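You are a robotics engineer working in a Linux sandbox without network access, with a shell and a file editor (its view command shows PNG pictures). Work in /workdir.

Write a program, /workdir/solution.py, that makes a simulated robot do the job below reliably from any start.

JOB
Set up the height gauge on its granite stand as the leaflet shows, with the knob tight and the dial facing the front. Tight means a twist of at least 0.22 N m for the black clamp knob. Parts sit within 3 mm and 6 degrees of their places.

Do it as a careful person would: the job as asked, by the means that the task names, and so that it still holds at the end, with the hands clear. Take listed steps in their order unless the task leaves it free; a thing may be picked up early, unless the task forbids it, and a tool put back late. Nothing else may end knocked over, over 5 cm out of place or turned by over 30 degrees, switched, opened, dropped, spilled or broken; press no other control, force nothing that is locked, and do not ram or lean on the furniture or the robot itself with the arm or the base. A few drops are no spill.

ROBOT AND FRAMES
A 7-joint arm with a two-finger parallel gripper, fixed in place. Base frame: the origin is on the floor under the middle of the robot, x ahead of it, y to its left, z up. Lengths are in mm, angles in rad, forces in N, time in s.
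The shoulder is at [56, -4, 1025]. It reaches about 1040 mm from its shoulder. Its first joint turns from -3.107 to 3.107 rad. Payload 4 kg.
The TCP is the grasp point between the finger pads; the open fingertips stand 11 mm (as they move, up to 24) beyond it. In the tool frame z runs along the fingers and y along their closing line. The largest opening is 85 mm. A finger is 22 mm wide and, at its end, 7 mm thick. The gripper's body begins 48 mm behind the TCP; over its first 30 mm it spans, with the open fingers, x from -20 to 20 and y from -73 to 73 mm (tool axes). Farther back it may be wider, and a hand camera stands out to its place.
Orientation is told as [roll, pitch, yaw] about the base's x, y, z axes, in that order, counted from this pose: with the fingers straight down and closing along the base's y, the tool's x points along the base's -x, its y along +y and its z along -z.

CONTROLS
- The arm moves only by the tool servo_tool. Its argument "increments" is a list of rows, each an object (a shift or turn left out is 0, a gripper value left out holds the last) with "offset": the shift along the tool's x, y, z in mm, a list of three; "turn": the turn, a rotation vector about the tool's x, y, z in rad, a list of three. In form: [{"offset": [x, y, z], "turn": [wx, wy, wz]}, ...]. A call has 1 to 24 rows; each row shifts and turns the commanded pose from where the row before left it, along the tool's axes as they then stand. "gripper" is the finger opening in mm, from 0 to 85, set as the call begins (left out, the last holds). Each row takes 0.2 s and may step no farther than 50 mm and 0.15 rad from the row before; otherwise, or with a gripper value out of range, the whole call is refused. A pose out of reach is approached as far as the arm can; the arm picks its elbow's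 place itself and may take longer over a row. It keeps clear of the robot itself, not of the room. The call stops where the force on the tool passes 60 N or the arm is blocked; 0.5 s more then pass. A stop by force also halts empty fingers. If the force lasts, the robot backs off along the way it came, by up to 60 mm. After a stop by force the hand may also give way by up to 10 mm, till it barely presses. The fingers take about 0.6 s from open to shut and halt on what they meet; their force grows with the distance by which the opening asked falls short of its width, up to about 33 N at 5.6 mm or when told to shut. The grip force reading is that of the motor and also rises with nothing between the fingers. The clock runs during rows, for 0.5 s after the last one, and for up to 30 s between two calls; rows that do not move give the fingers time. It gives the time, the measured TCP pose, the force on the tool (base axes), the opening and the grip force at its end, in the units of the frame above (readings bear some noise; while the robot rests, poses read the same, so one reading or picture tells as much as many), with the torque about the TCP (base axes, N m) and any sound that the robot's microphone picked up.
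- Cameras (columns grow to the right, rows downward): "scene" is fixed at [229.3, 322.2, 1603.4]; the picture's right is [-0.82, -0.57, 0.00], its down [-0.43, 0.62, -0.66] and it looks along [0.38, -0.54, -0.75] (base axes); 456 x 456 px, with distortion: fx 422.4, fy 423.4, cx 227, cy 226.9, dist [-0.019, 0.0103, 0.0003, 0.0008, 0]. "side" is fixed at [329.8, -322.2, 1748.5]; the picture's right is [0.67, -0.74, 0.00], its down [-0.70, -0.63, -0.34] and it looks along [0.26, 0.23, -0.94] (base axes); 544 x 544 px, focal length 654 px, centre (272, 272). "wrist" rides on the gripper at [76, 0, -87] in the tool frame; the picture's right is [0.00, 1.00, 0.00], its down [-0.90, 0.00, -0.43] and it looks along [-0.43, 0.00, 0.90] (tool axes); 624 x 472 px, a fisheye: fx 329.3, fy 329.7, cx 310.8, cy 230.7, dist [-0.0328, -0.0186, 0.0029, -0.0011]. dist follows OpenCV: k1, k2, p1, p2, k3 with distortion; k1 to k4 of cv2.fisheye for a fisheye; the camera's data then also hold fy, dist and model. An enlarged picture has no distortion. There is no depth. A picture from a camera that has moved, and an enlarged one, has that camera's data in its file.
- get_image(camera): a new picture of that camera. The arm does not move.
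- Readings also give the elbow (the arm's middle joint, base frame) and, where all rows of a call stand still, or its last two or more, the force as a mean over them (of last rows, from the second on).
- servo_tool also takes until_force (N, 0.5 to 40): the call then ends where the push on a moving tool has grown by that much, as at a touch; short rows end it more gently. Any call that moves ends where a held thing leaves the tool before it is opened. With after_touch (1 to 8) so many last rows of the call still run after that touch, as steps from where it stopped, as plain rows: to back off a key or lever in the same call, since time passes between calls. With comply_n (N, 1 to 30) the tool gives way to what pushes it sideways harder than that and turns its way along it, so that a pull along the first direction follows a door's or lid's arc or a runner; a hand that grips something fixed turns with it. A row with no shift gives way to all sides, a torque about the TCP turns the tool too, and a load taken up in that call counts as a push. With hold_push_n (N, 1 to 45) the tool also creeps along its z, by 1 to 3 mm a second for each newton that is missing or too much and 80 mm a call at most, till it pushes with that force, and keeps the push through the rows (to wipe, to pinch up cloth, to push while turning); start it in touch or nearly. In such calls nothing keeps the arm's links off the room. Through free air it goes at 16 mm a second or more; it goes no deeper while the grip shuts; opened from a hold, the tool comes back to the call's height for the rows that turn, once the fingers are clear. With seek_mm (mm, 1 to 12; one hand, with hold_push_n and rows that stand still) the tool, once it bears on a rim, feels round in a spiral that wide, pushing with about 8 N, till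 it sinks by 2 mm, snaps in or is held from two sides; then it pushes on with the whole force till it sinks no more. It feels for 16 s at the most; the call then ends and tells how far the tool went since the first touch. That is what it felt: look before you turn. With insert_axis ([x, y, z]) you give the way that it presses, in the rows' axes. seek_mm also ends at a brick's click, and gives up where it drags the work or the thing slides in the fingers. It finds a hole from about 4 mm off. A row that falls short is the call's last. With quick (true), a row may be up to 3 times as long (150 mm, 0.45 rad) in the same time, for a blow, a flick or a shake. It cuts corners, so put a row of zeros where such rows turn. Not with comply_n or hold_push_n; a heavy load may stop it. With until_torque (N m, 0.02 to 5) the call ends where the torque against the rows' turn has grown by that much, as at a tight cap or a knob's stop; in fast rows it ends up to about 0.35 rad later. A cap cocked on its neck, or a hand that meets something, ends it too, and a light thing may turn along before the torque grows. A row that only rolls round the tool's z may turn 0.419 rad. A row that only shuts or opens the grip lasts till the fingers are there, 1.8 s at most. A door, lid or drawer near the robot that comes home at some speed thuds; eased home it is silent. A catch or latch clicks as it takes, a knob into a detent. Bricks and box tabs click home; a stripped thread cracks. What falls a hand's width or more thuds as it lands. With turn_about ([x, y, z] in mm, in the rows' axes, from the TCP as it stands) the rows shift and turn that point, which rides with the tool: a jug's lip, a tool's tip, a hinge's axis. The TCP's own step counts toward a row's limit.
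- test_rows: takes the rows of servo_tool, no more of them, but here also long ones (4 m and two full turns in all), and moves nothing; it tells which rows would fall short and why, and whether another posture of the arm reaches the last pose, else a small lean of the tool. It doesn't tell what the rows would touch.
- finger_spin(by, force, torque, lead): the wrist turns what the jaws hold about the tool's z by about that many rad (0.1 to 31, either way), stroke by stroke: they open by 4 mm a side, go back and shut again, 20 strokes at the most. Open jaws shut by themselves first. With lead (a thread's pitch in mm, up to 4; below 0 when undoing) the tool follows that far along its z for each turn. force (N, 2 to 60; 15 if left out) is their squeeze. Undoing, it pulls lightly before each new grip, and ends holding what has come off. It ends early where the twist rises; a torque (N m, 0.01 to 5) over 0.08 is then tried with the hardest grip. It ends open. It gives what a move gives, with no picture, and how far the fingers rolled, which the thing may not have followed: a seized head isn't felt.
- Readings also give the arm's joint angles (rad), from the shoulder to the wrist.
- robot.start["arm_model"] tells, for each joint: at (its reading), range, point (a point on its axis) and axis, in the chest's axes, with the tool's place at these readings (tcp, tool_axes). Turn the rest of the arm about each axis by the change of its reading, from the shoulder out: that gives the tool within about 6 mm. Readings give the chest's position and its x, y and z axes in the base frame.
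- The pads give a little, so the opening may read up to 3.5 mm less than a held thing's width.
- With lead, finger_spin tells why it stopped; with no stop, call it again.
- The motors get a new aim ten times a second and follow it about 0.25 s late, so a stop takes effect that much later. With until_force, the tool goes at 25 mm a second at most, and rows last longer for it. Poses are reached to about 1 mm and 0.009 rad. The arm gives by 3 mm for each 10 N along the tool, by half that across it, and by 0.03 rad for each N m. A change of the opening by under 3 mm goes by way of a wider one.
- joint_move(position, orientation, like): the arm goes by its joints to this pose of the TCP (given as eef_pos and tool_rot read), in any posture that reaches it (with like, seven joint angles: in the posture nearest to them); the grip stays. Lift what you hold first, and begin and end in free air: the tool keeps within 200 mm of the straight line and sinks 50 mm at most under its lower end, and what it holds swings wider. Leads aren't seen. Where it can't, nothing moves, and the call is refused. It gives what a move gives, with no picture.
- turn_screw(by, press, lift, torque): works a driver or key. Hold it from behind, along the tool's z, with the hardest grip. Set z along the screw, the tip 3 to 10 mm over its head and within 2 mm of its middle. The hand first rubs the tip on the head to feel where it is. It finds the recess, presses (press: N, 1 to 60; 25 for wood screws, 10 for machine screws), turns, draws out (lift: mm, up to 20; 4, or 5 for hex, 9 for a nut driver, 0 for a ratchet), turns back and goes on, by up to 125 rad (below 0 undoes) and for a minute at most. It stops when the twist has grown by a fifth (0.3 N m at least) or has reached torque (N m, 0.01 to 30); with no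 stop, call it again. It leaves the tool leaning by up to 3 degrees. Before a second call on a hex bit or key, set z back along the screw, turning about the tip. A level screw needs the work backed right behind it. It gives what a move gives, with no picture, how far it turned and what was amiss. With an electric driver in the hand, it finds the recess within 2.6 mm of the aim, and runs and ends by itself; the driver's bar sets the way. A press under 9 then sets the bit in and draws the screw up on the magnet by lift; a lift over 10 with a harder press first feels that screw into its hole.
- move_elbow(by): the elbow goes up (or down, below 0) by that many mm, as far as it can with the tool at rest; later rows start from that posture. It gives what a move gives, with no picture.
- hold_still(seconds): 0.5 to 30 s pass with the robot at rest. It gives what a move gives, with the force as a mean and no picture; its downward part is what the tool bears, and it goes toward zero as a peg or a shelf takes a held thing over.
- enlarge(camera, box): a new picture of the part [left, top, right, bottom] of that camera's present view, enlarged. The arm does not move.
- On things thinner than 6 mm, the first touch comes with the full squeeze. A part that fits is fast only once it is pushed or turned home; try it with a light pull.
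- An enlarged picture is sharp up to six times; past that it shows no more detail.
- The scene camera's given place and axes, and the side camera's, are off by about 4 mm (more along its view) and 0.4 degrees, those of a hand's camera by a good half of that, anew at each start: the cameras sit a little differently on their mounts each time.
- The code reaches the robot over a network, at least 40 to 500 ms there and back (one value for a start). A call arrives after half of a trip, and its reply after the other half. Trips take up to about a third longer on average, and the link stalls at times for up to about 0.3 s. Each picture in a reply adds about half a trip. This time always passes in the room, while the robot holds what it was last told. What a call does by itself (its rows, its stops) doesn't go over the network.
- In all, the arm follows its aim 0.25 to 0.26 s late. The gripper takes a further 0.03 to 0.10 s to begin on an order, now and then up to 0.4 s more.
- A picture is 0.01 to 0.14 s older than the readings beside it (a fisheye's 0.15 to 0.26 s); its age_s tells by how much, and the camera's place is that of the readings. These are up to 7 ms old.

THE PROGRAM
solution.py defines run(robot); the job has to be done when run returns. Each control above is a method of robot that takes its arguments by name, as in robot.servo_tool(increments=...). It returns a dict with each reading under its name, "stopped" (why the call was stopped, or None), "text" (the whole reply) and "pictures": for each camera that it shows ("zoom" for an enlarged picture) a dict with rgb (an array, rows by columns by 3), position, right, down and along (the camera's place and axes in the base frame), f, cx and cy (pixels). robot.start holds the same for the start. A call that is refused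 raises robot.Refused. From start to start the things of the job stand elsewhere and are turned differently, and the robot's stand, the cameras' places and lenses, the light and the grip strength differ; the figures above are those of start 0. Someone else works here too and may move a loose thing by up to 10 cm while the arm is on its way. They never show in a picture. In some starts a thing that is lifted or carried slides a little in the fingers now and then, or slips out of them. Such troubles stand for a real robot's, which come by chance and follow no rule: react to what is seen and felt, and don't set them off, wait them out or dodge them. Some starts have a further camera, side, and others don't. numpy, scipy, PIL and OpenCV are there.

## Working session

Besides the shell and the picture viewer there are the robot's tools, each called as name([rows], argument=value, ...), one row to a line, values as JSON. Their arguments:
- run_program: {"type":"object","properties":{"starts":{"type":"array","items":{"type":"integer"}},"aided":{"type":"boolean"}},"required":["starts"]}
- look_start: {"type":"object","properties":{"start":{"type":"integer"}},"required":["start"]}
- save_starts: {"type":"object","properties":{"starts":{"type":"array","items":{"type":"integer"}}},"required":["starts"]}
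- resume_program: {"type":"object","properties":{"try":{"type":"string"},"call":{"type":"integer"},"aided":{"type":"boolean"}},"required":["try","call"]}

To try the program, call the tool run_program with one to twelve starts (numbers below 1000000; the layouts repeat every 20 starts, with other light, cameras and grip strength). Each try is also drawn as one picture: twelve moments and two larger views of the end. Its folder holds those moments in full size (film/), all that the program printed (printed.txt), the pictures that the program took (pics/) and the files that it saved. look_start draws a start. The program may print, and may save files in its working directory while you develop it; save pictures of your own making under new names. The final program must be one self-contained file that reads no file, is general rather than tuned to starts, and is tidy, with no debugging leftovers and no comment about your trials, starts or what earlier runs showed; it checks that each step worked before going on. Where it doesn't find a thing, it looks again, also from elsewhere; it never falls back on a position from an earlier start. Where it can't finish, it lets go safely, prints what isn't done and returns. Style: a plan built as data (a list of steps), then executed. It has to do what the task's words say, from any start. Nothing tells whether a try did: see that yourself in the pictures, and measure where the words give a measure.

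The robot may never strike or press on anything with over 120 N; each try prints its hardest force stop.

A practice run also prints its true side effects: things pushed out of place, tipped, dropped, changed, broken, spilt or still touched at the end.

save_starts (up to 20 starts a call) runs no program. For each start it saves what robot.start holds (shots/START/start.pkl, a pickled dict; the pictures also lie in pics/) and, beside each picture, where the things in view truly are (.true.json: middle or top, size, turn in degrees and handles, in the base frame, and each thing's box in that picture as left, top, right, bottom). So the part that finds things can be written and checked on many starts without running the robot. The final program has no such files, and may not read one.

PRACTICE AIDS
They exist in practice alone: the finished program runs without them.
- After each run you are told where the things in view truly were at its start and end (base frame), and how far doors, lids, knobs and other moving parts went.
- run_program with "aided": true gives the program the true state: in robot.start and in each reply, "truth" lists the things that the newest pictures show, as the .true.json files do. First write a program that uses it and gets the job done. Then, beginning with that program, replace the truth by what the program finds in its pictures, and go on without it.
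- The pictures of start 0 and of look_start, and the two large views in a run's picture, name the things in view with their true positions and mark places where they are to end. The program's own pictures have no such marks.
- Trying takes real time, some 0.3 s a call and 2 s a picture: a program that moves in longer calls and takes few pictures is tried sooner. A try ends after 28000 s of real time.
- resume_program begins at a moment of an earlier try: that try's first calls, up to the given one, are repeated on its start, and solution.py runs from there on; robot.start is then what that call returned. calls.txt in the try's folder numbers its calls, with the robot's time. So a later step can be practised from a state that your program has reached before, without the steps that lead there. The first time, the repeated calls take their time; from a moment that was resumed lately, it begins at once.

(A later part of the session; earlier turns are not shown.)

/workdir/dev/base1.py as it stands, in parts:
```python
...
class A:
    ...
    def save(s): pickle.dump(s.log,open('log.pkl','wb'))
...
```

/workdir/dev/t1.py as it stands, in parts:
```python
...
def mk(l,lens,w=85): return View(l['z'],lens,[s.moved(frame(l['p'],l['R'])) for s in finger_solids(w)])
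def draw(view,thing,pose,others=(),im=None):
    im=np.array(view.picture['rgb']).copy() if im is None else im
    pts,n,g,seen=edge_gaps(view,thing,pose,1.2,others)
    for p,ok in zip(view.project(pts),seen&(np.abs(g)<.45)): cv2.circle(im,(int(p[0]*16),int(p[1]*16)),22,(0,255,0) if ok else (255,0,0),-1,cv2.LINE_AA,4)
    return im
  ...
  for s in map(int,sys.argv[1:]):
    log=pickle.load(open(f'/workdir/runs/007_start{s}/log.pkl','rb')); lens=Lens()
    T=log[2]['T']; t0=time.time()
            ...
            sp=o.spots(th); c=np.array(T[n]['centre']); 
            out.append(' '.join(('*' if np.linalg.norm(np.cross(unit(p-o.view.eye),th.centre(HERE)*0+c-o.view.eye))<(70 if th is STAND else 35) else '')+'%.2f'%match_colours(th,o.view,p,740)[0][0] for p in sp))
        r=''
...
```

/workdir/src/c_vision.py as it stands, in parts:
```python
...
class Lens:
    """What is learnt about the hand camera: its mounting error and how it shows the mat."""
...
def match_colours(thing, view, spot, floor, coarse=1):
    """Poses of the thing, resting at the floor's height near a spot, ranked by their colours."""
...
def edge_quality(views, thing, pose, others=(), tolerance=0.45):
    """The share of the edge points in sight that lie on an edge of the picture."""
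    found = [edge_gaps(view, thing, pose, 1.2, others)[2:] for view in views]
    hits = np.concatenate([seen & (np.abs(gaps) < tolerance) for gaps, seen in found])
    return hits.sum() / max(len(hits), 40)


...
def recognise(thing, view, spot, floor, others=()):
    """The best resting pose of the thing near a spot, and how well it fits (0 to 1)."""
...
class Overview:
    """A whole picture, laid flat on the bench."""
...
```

View /workdir/pics/a.png

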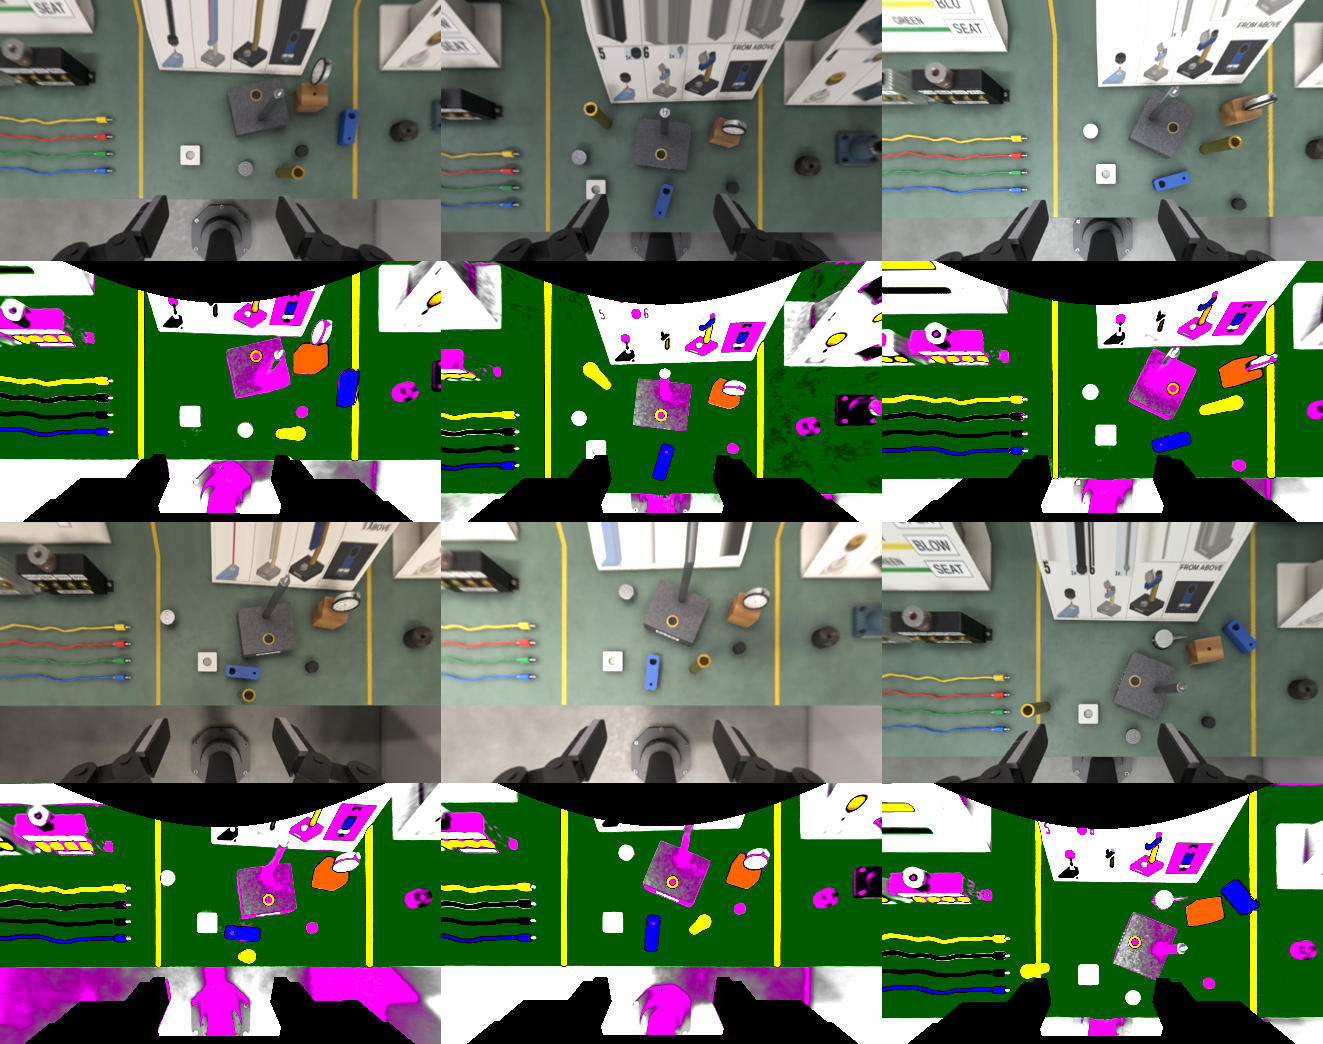

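```bash
cd /workdir/dev; sed -i 's/match_colours(th,o.view,p,740)/match_colours(th,o.view,p,740,2)/' t1.py; (python t1.py 20 21 23 26 > /tmp/o1 &  python t1.py 24 27 29 32 > /tmp/o2; wait); cat /tmp/o1 /tmp/o2 | cut -c1-190 | grep -v mat
```

```text
  auge stand *0.79 0.77 0.57 0.68 *0.82 | *0.84 0.60 0.58 0.78 0.77 | 0.74 0.76 0.58 0.57 0.64 >> fit 0.77 [ 2.13 -2.77 -0.98] dyaw -0.0 tilt 0.3
  ound anvil *0.99 0.81 0.70 0.81 0.76 | *0.98 0.77 0.81 0.75 0.77 | 0.81 0.65 0.61 0.71 0.66 >> fit 0.89 [ 2.16 -2.67 -0.71] dyaw -65.0 tilt 0.2
   gauge arm *0.87 *0.87 0.67 0.78 0.68 | *0.83 *0.83 0.67 0.61 | 0.68 0.63 0.69 0.62 0.63 >> fit 0.86 [ 0.34 -2.97 -1.85] dyaw 0.1 tilt 0.5
  clamp knob *0.98 0.48 0.38 0.68 0.64 | *0.98 0.69 0.68 0.66 0.57 | 0.86 0.73 0.71 0.65 0.71 >> fit 0.81 [ 0.32 -1.92 -2.18] dyaw 99.4 tilt 4.5
  dial gauge 0.71 0.61 0.69 0.70 0.69 | 0.73 0.67 0.60 0.76 0.64 | 0.59 0.65 0.68 0.63 0.57 >> fit 0.46 [ 5.78 -3.02 -0.7 ] dyaw 1.0 tilt 1.6
  ght sleeve 0.69 *0.98 *0.97 0.66 0.70 | *0.93 0.69 0.73 0.72 0.70 | 0.67 *0.96 0.55 0.57 0.70 >> fit 0.87 [ 0.54 -2.4  -2.26] dyaw 98.0 tilt 0.1
  uge holder *0.91 *0.91 *0.90 *0.91 *0.91 | *0.90 0.90 *0.91 *0.91 0.90 | 0.34 >> 
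  vil holder *1.00 0.65 0.65 0.66 0.62 | *0.95 0.67 0.75 0.74 0.72 | *0.99 0.63 0.63 0.65 0.69 >> 
  time 14.6
  auge stand *0.96 *0.86 0.58 0.61 0.62 | *0.82 *0.90 0.58 0.60 0.57 | *0.84 *0.87 0.57 0.59 0.58 >> fit 0.87 [ 2.08  1.19 -3.01] dyaw -0.6 tilt 0.3
  ound anvil *1.00 0.82 0.65 0.66 0.69 | 0.85 0.77 0.81 0.59 0.80 | *1.00 0.80 0.56 0.72 0.65 >> fit 0.98 [ 2.67  2.37 -2.33] dyaw -20.4 tilt 1.1
   gauge arm *0.87 *0.85 0.71 0.78 | *0.69 *0.69 | *0.68 0.58 0.59 0.58 0.54 >> fit 0.87 [-0.56  0.07 -5.44] dyaw 0.4 tilt 1.3
  clamp knob *0.95 0.67 0.71 0.70 0.71 | *0.94 0.74 0.69 0.70 0.67 | 0.80 0.68 0.60 0.67 0.57 >> fit 0.77 [ 1.96 -1.14 -2.17] dyaw 105.8 tilt 1.7
  dial gauge 0.63 0.69 0.71 0.63 0.67 | 0.65 0.71 0.74 0.73 0.65 | 0.65 0.69 0.57 0.65 0.60 >> fit 0.51 [3.44 2.2  1.47] dyaw 0.2 tilt 3.1
  ght sleeve *0.96 *0.95 0.69 0.68 0.71 | 0.90 0.70 0.69 0.71 0.71 | 0.71 *0.92 *0.93 0.72 0.69 >> fit 0.98 [ 1.38  4.38 -3.39] dyaw 150.0 tilt 3.3
  uge holder *0.79 *0.79 0.80 0.68 0.65 | *0.73 *0.73 *0.74 0.68 | *0.82 0.82 0.78 0.75 >> 
  vil holder *0.84 0.70 0.72 0.65 0.73 | *0.90 0.61 0.61 0.77 0.60 | *1.00 0.58 0.67 0.71 0.64 >> 
  time 15.2
  auge stand *0.90 0.68 0.68 *0.87 0.62 | 0.69 *0.83 0.71 0.57 *0.81 | 0.68 0.78 0.67 0.67 0.68 >> fit 0.82 [-1.91 -0.55  1.46] dyaw 0.0 tilt 0.0
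  ound anvil *0.99 0.79 0.71 0.76 0.75 | *1.00 0.81 0.75 0.87 0.75 | *1.00 0.80 0.82 0.89 0.81 >> fit 0.99 [-0.65 -1.96  2.38] dyaw -32.3 tilt 2.2
   gauge arm *0.88 *0.87 0.72 0.63 0.66 | *0.88 *0.89 0.71 0.77 | *0.86 0.62 0.59 0.75 0.60 >> fit 0.88 [-2.73  0.19  0.2 ] dyaw 0.3 tilt 1.1
  clamp knob 0.88 0.70 0.71 0.47 *0.96 | 0.76 0.72 0.74 0.69 0.69 | 0.73 0.69 0.70 0.70 0.73 >> fit 0.84 [-2.22  1.29  0.38] dyaw 37.0 tilt 1.8
  dial gauge 0.67 0.65 0.65 0.69 0.64 | 0.68 0.73 0.71 0.70 0.71 | 0.66 0.66 0.68 0.68 0.61 >> fit 0.56 [-1.13 -0.28  2.71] dyaw 0.2 tilt 1.7
  ght sleeve 0.68 *0.97 0.96 *0.99 0.71 | *0.95 *0.98 0.68 0.64 0.71 | 0.73 0.51 0.53 0.72 0.54 >> fit 0.98 [-2.28 -1.29  1.15] dyaw 25.6 tilt 1.6
  uge holder *0.84 0.36 0.75 | *0.81 *0.82 *0.82 0.63 0.71 |  >> 
  vil holder *0.98 0.68 0.68 0.70 0.70 | *0.98 0.67 0.69 0.60 0.70 | *0.99 0.67 0.68 0.66 0.70 >> 
  time 16.8
  auge stand 0.58 *0.90 0.61 *0.93 0.68 | 0.60 *0.88 *0.83 0.60 0.71 | 0.59 *0.91 0.71 *0.81 0.61 >> fit 0.80 [-0.56  1.94 -1.79] dyaw -0.6 tilt 0.4
  ound anvil *1.00 0.75 0.82 0.74 0.75 | 0.74 0.81 0.74 0.74 0.75 | *1.00 0.82 0.63 0.78 0.76 >> fit 1.00 [-0.16  1.52 -1.18] dyaw -178.0 tilt 1.7
   gauge arm *0.87 *0.87 0.73 0.56 | *0.89 *0.91 0.81 *0.90 0.91 | *0.88 0.86 0.80 0.63 0.60 >> fit 0.90 [-0.07  1.18 -3.58] dyaw 0.4 tilt 0.4
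  clamp knob *0.96 0.81 0.79 0.59 0.62 | *0.98 0.67 0.67 0.68 0.75 | 0.70 0.80 0.70 0.71 0.44 >> fit 0.82 [ 0.6   1.76 -0.09] dyaw -48.2 tilt 3.1
  dial gauge 0.66 *0.66 0.70 0.70 0.63 | *0.66 0.76 0.78 0.63 0.62 | 0.64 0.68 0.70 0.58 0.64 >> fit 0.57 [ 0.26  0.56 -0.24] dyaw 0.4 tilt 0.9
  ght sleeve *0.95 *0.98 0.68 0.71 0.71 | *0.95 *0.97 0.70 0.72 0.69 | 0.70 *0.97 *0.99 0.73 0.63 >> fit 0.98 [-0.15  0.85 -2.83] dyaw 46.2 tilt 0.4
  uge holder *0.79 *0.80 *0.80 0.75 0.71 | *0.76 0.75 *0.76 0.72 0.72 | 0.34 >> 
  vil holder *0.99 0.75 0.66 0.66 0.70 | *0.95 0.69 0.72 0.70 0.71 | *1.00 0.66 0.59 0.68 0.59 >> 
  time 13.1
  auge stand 0.67 0.66 *0.90 *0.84 0.66 | 0.66 0.60 *0.84 0.62 *0.93 | 0.67 0.75 0.61 0.68 0.64 >> fit 0.79 [-1.1  -2.14 -6.21] dyaw 0.7 tilt 0.1
  ound anvil *0.94 0.80 0.85 0.77 0.76 | 0.81 0.72 0.75 0.81 0.76 | *0.99 0.81 0.67 0.72 0.90 >> fit 1.00 [ 0.97 -1.42 -2.05] dyaw 110.0 tilt 178.2
   gauge arm *0.86 *0.87 0.66 0.64 0.65 | *0.85 *0.87 0.79 0.61 | *0.89 *0.87 0.75 0.64 0.57 >> fit 0.89 [ 0.17 -1.54 -7.72] dyaw 0.6 tilt 0.8
  clamp knob *0.97 0.68 0.73 0.68 0.68 | *0.97 0.70 0.71 0.84 0.83 | 0.71 0.68 0.67 0.67 0.79 >> fit 0.94 [-0.18 -2.75 -3.16] dyaw -8.1 tilt 1.9
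  dial gauge 0.60 0.69 0.61 0.67 0.66 | *0.64 0.75 0.71 0.70 0.70 | 0.67 0.73 0.70 0.62 0.68 >> fit 0.52 [-0.55 -0.88  1.5 ] dyaw 0.1 tilt 1.1
  ght sleeve *0.94 0.69 0.68 0.71 0.71 | *0.93 *0.94 0.68 0.72 0.69 | 0.69 0.57 *0.95 *0.92 0.58 >> fit 0.76 [-1.12 -2.03 -5.9 ] dyaw 45.7 tilt 0.1
  uge holder *0.82 *0.83 0.83 0.79 0.70 | *0.78 *0.78 *0.78 0.69 0.71 | 0.37 >> 
  vil holder *1.00 0.62 0.74 0.75 0.64 | *0.94 0.73 0.72 0.62 0.65 | *0.99 0.66 0.62 0.61 0.46 >> 
  time 14.3
  auge stand *0.83 0.70 0.66 *0.83 0.69 | *0.81 0.72 *0.87 0.73 0.64 | *0.77 0.73 0.69 0.64 *0.88 >> fit 0.81 [ 0.11  2.13 -4.89] dyaw 0.2 tilt 0.4
  ound anvil *0.93 0.85 0.79 0.67 0.78 | 0.86 0.80 0.83 0.77 0.97 | *0.93 0.84 0.67 0.78 0.74 >> fit 0.95 [-0.47  1.3  -1.1 ] dyaw -148.0 tilt 178.3
   gauge arm *0.93 *0.91 0.73 0.61 | *0.77 *0.76 0.70 | *0.68 *0.67 0.61 0.57 0.66 >> fit 0.92 [-2.53  2.03 -5.87] dyaw -0.4 tilt 0.3
  clamp knob *0.88 0.75 0.76 0.46 0.72 | *0.94 0.69 0.78 0.75 0.45 | 0.69 0.51 0.73 0.47 0.49 >> fit 0.72 [ 1.61  1.67 -1.68] dyaw 133.3 tilt 3.4
  dial gauge 0.60 0.72 0.73 0.67 0.63 | 0.78 0.63 0.75 0.75 0.62 | 0.64 0.71 0.63 0.62 0.65 >> fit 0.48 [0.66 1.53 1.85] dyaw -0.2 tilt 0.5
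  ght sleeve *0.88 *0.89 0.69 0.60 0.68 | *0.92 0.64 0.69 0.67 0.66 | 0.66 0.81 0.70 0.68 0.69 >> fit 0.83 [ 1.39  1.29 -5.32] dyaw -76.0 tilt 0.1
  uge holder *0.73 *0.72 *0.74 0.63 0.64 | *0.72 *0.72 *0.73 0.72 | *0.74 *0.74 0.71 0.71 >> 
  vil holder *0.96 0.61 0.76 0.74 0.69 | *0.91 0.77 0.61 0.75 0.71 | *0.98 0.62 0.69 0.73 0.74 >> 
  time 15.4
  auge stand *0.94 0.71 *0.94 0.56 0.55 | *0.93 0.64 0.73 *0.94 0.56 | *0.87 0.73 *0.87 0.56 0.56 >> fit 0.81 [-1.2  -1.68 -1.66] dyaw 0.3 tilt 0.1
  ound anvil *1.00 0.81 0.64 0.75 0.75 | *1.00 0.73 0.81 0.76 0.82 | *1.00 0.80 0.61 0.61 0.75 >> fit 0.99 [-0.05 -2.17 -1.36] dyaw -92.9 tilt 1.2
   gauge arm *0.87 *0.87 0.86 0.66 0.70 | *0.87 *0.87 0.81 | 0.85 0.66 0.62 0.63 0.61 >> fit 0.90 [-1.17 -1.51 -2.84] dyaw -0.0 tilt 0.7
  clamp knob *0.96 0.69 0.78 0.79 0.68 | *0.97 0.66 0.70 0.66 0.74 | 0.72 0.63 0.57 0.78 0.68 >> fit 0.88 [-1.48 -1.23 -1.6 ] dyaw -145.4 tilt 4.2
  dial gauge 0.73 0.59 0.75 0.70 0.67 | 0.73 0.63 0.64 *0.62 0.71 | 0.66 0.55 0.71 0.62 0.63 >> fit 0.58 [-0.27 -2.94  2.48] dyaw -0.1 tilt 1.3
  ght sleeve *0.97 *0.98 0.68 0.72 0.71 | 0.94 0.69 0.71 0.71 0.71 | 0.69 *0.97 *0.98 0.57 0.71 >> fit 0.98 [-0.93 -0.87 -2.87] dyaw 124.0 tilt 1.4
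  uge holder *0.81 *0.82 *0.84 0.71 0.76 | *0.76 *0.76 *0.77 0.71 0.69 |  >> 
  vil holder *0.98 0.60 0.71 0.67 0.61 | *0.94 0.68 0.69 0.64 0.65 | *1.00 0.55 0.58 0.57 0.65 >> 
  time 16.3
  auge stand *0.93 *0.86 0.57 0.59 0.51 | *0.87 *0.86 0.55 0.58 0.62 | 0.62 *0.86 0.71 *0.87 0.58 >> fit 0.81 [-2.79  0.47  2.08] dyaw 0.2 tilt 0.2
  ound anvil *1.00 0.83 0.81 0.67 0.73 | *0.91 0.82 0.81 0.74 0.81 | 0.82 *0.90 0.63 0.80 0.74 >> fit 0.95 [-1.23 -0.14  2.76] dyaw 57.0 tilt 0.3
   gauge arm 0.56 0.79 0.64 0.66 | *0.81 *0.81 0.77 *0.81 0.76 | 0.57 0.55 0.59 0.51 0.58 >> fit 0.92 [-2.25 -0.02  0.88] dyaw 0.1 tilt 1.3
  clamp knob *0.96 0.84 0.68 0.70 0.72 | *0.97 0.35 0.73 0.66 0.69 | 0.68 0.74 0.77 0.68 0.68 >> fit 0.75 [-2.53  1.28  0.71] dyaw 90.1 tilt 1.3
  dial gauge 0.68 *0.80 0.67 0.64 0.71 | 0.67 *0.83 0.72 0.72 0.72 | 0.63 0.66 0.65 0.60 0.60 >> fit 0.59 [-2.69  1.07 -2.02] dyaw 0.4 tilt 87.0
  ght sleeve 0.70 *0.90 *0.93 0.68 0.71 | *0.90 0.67 0.71 0.67 0.64 | 0.74 *0.85 0.71 0.51 0.64 >> fit 0.78 [-1.76 -1.64  1.32] dyaw 6.1 tilt 0.3
  uge holder *0.97 *0.95 0.88 0.90 *0.96 | *0.96 *0.98 *0.98 0.92 *0.98 | 0.34 >> 
  vil holder *1.00 0.81 0.74 0.72 0.66 | *0.94 0.84 0.72 0.73 0.72 | *0.86 0.69 0.78 0.73 0.71 >> 
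  time 13.0
```

```bash
cd /workdir/dev; cat > t5.py <<'E'
from t1 import *
ims=[]
for s in map(int,sys.argv[1:]):
    log=pickle.load(open(f'/workdir/runs/007_start{s}/log.pkl','rb')); lens=Lens()
    o=Overview(mk(log[0],lens),740)
    l=[l for l in log if l['tag']=='dial2'][0]; v=mk(l,lens); c=np.array(l['T']['dial gauge']['centre'])
    f,pose=recognise(DIAL,v,c+[0,0,10],740)
    print(s,round(f,2),match_colours(DIAL,v,c+[0,0,10],740)[0][0],edge_quality([v],DIAL,pose))
    ims.append(draw(v,DIAL,pose)[60:560,60:560])
Image.fromarray(np.vstack([np.hstack(ims[i:i+3]) for i in range(0,len(ims),3)])).save('/workdir/pics/a.png')
E
python t5.py 20 21 23 24 26 32
```

```text
20 0.57 0.7713226453496951 0.7378640776699029
21 0.6 0.7067494134877795 0.8789237668161435
23 0.55 0.7296499082026492 0.7733990147783252
24 0.5 0.743284625876044 0.695067264573991
26 0.59 0.717009863907258 0.8251121076233184
32 0.64 0.8415012609351422 0.7837837837837838
```

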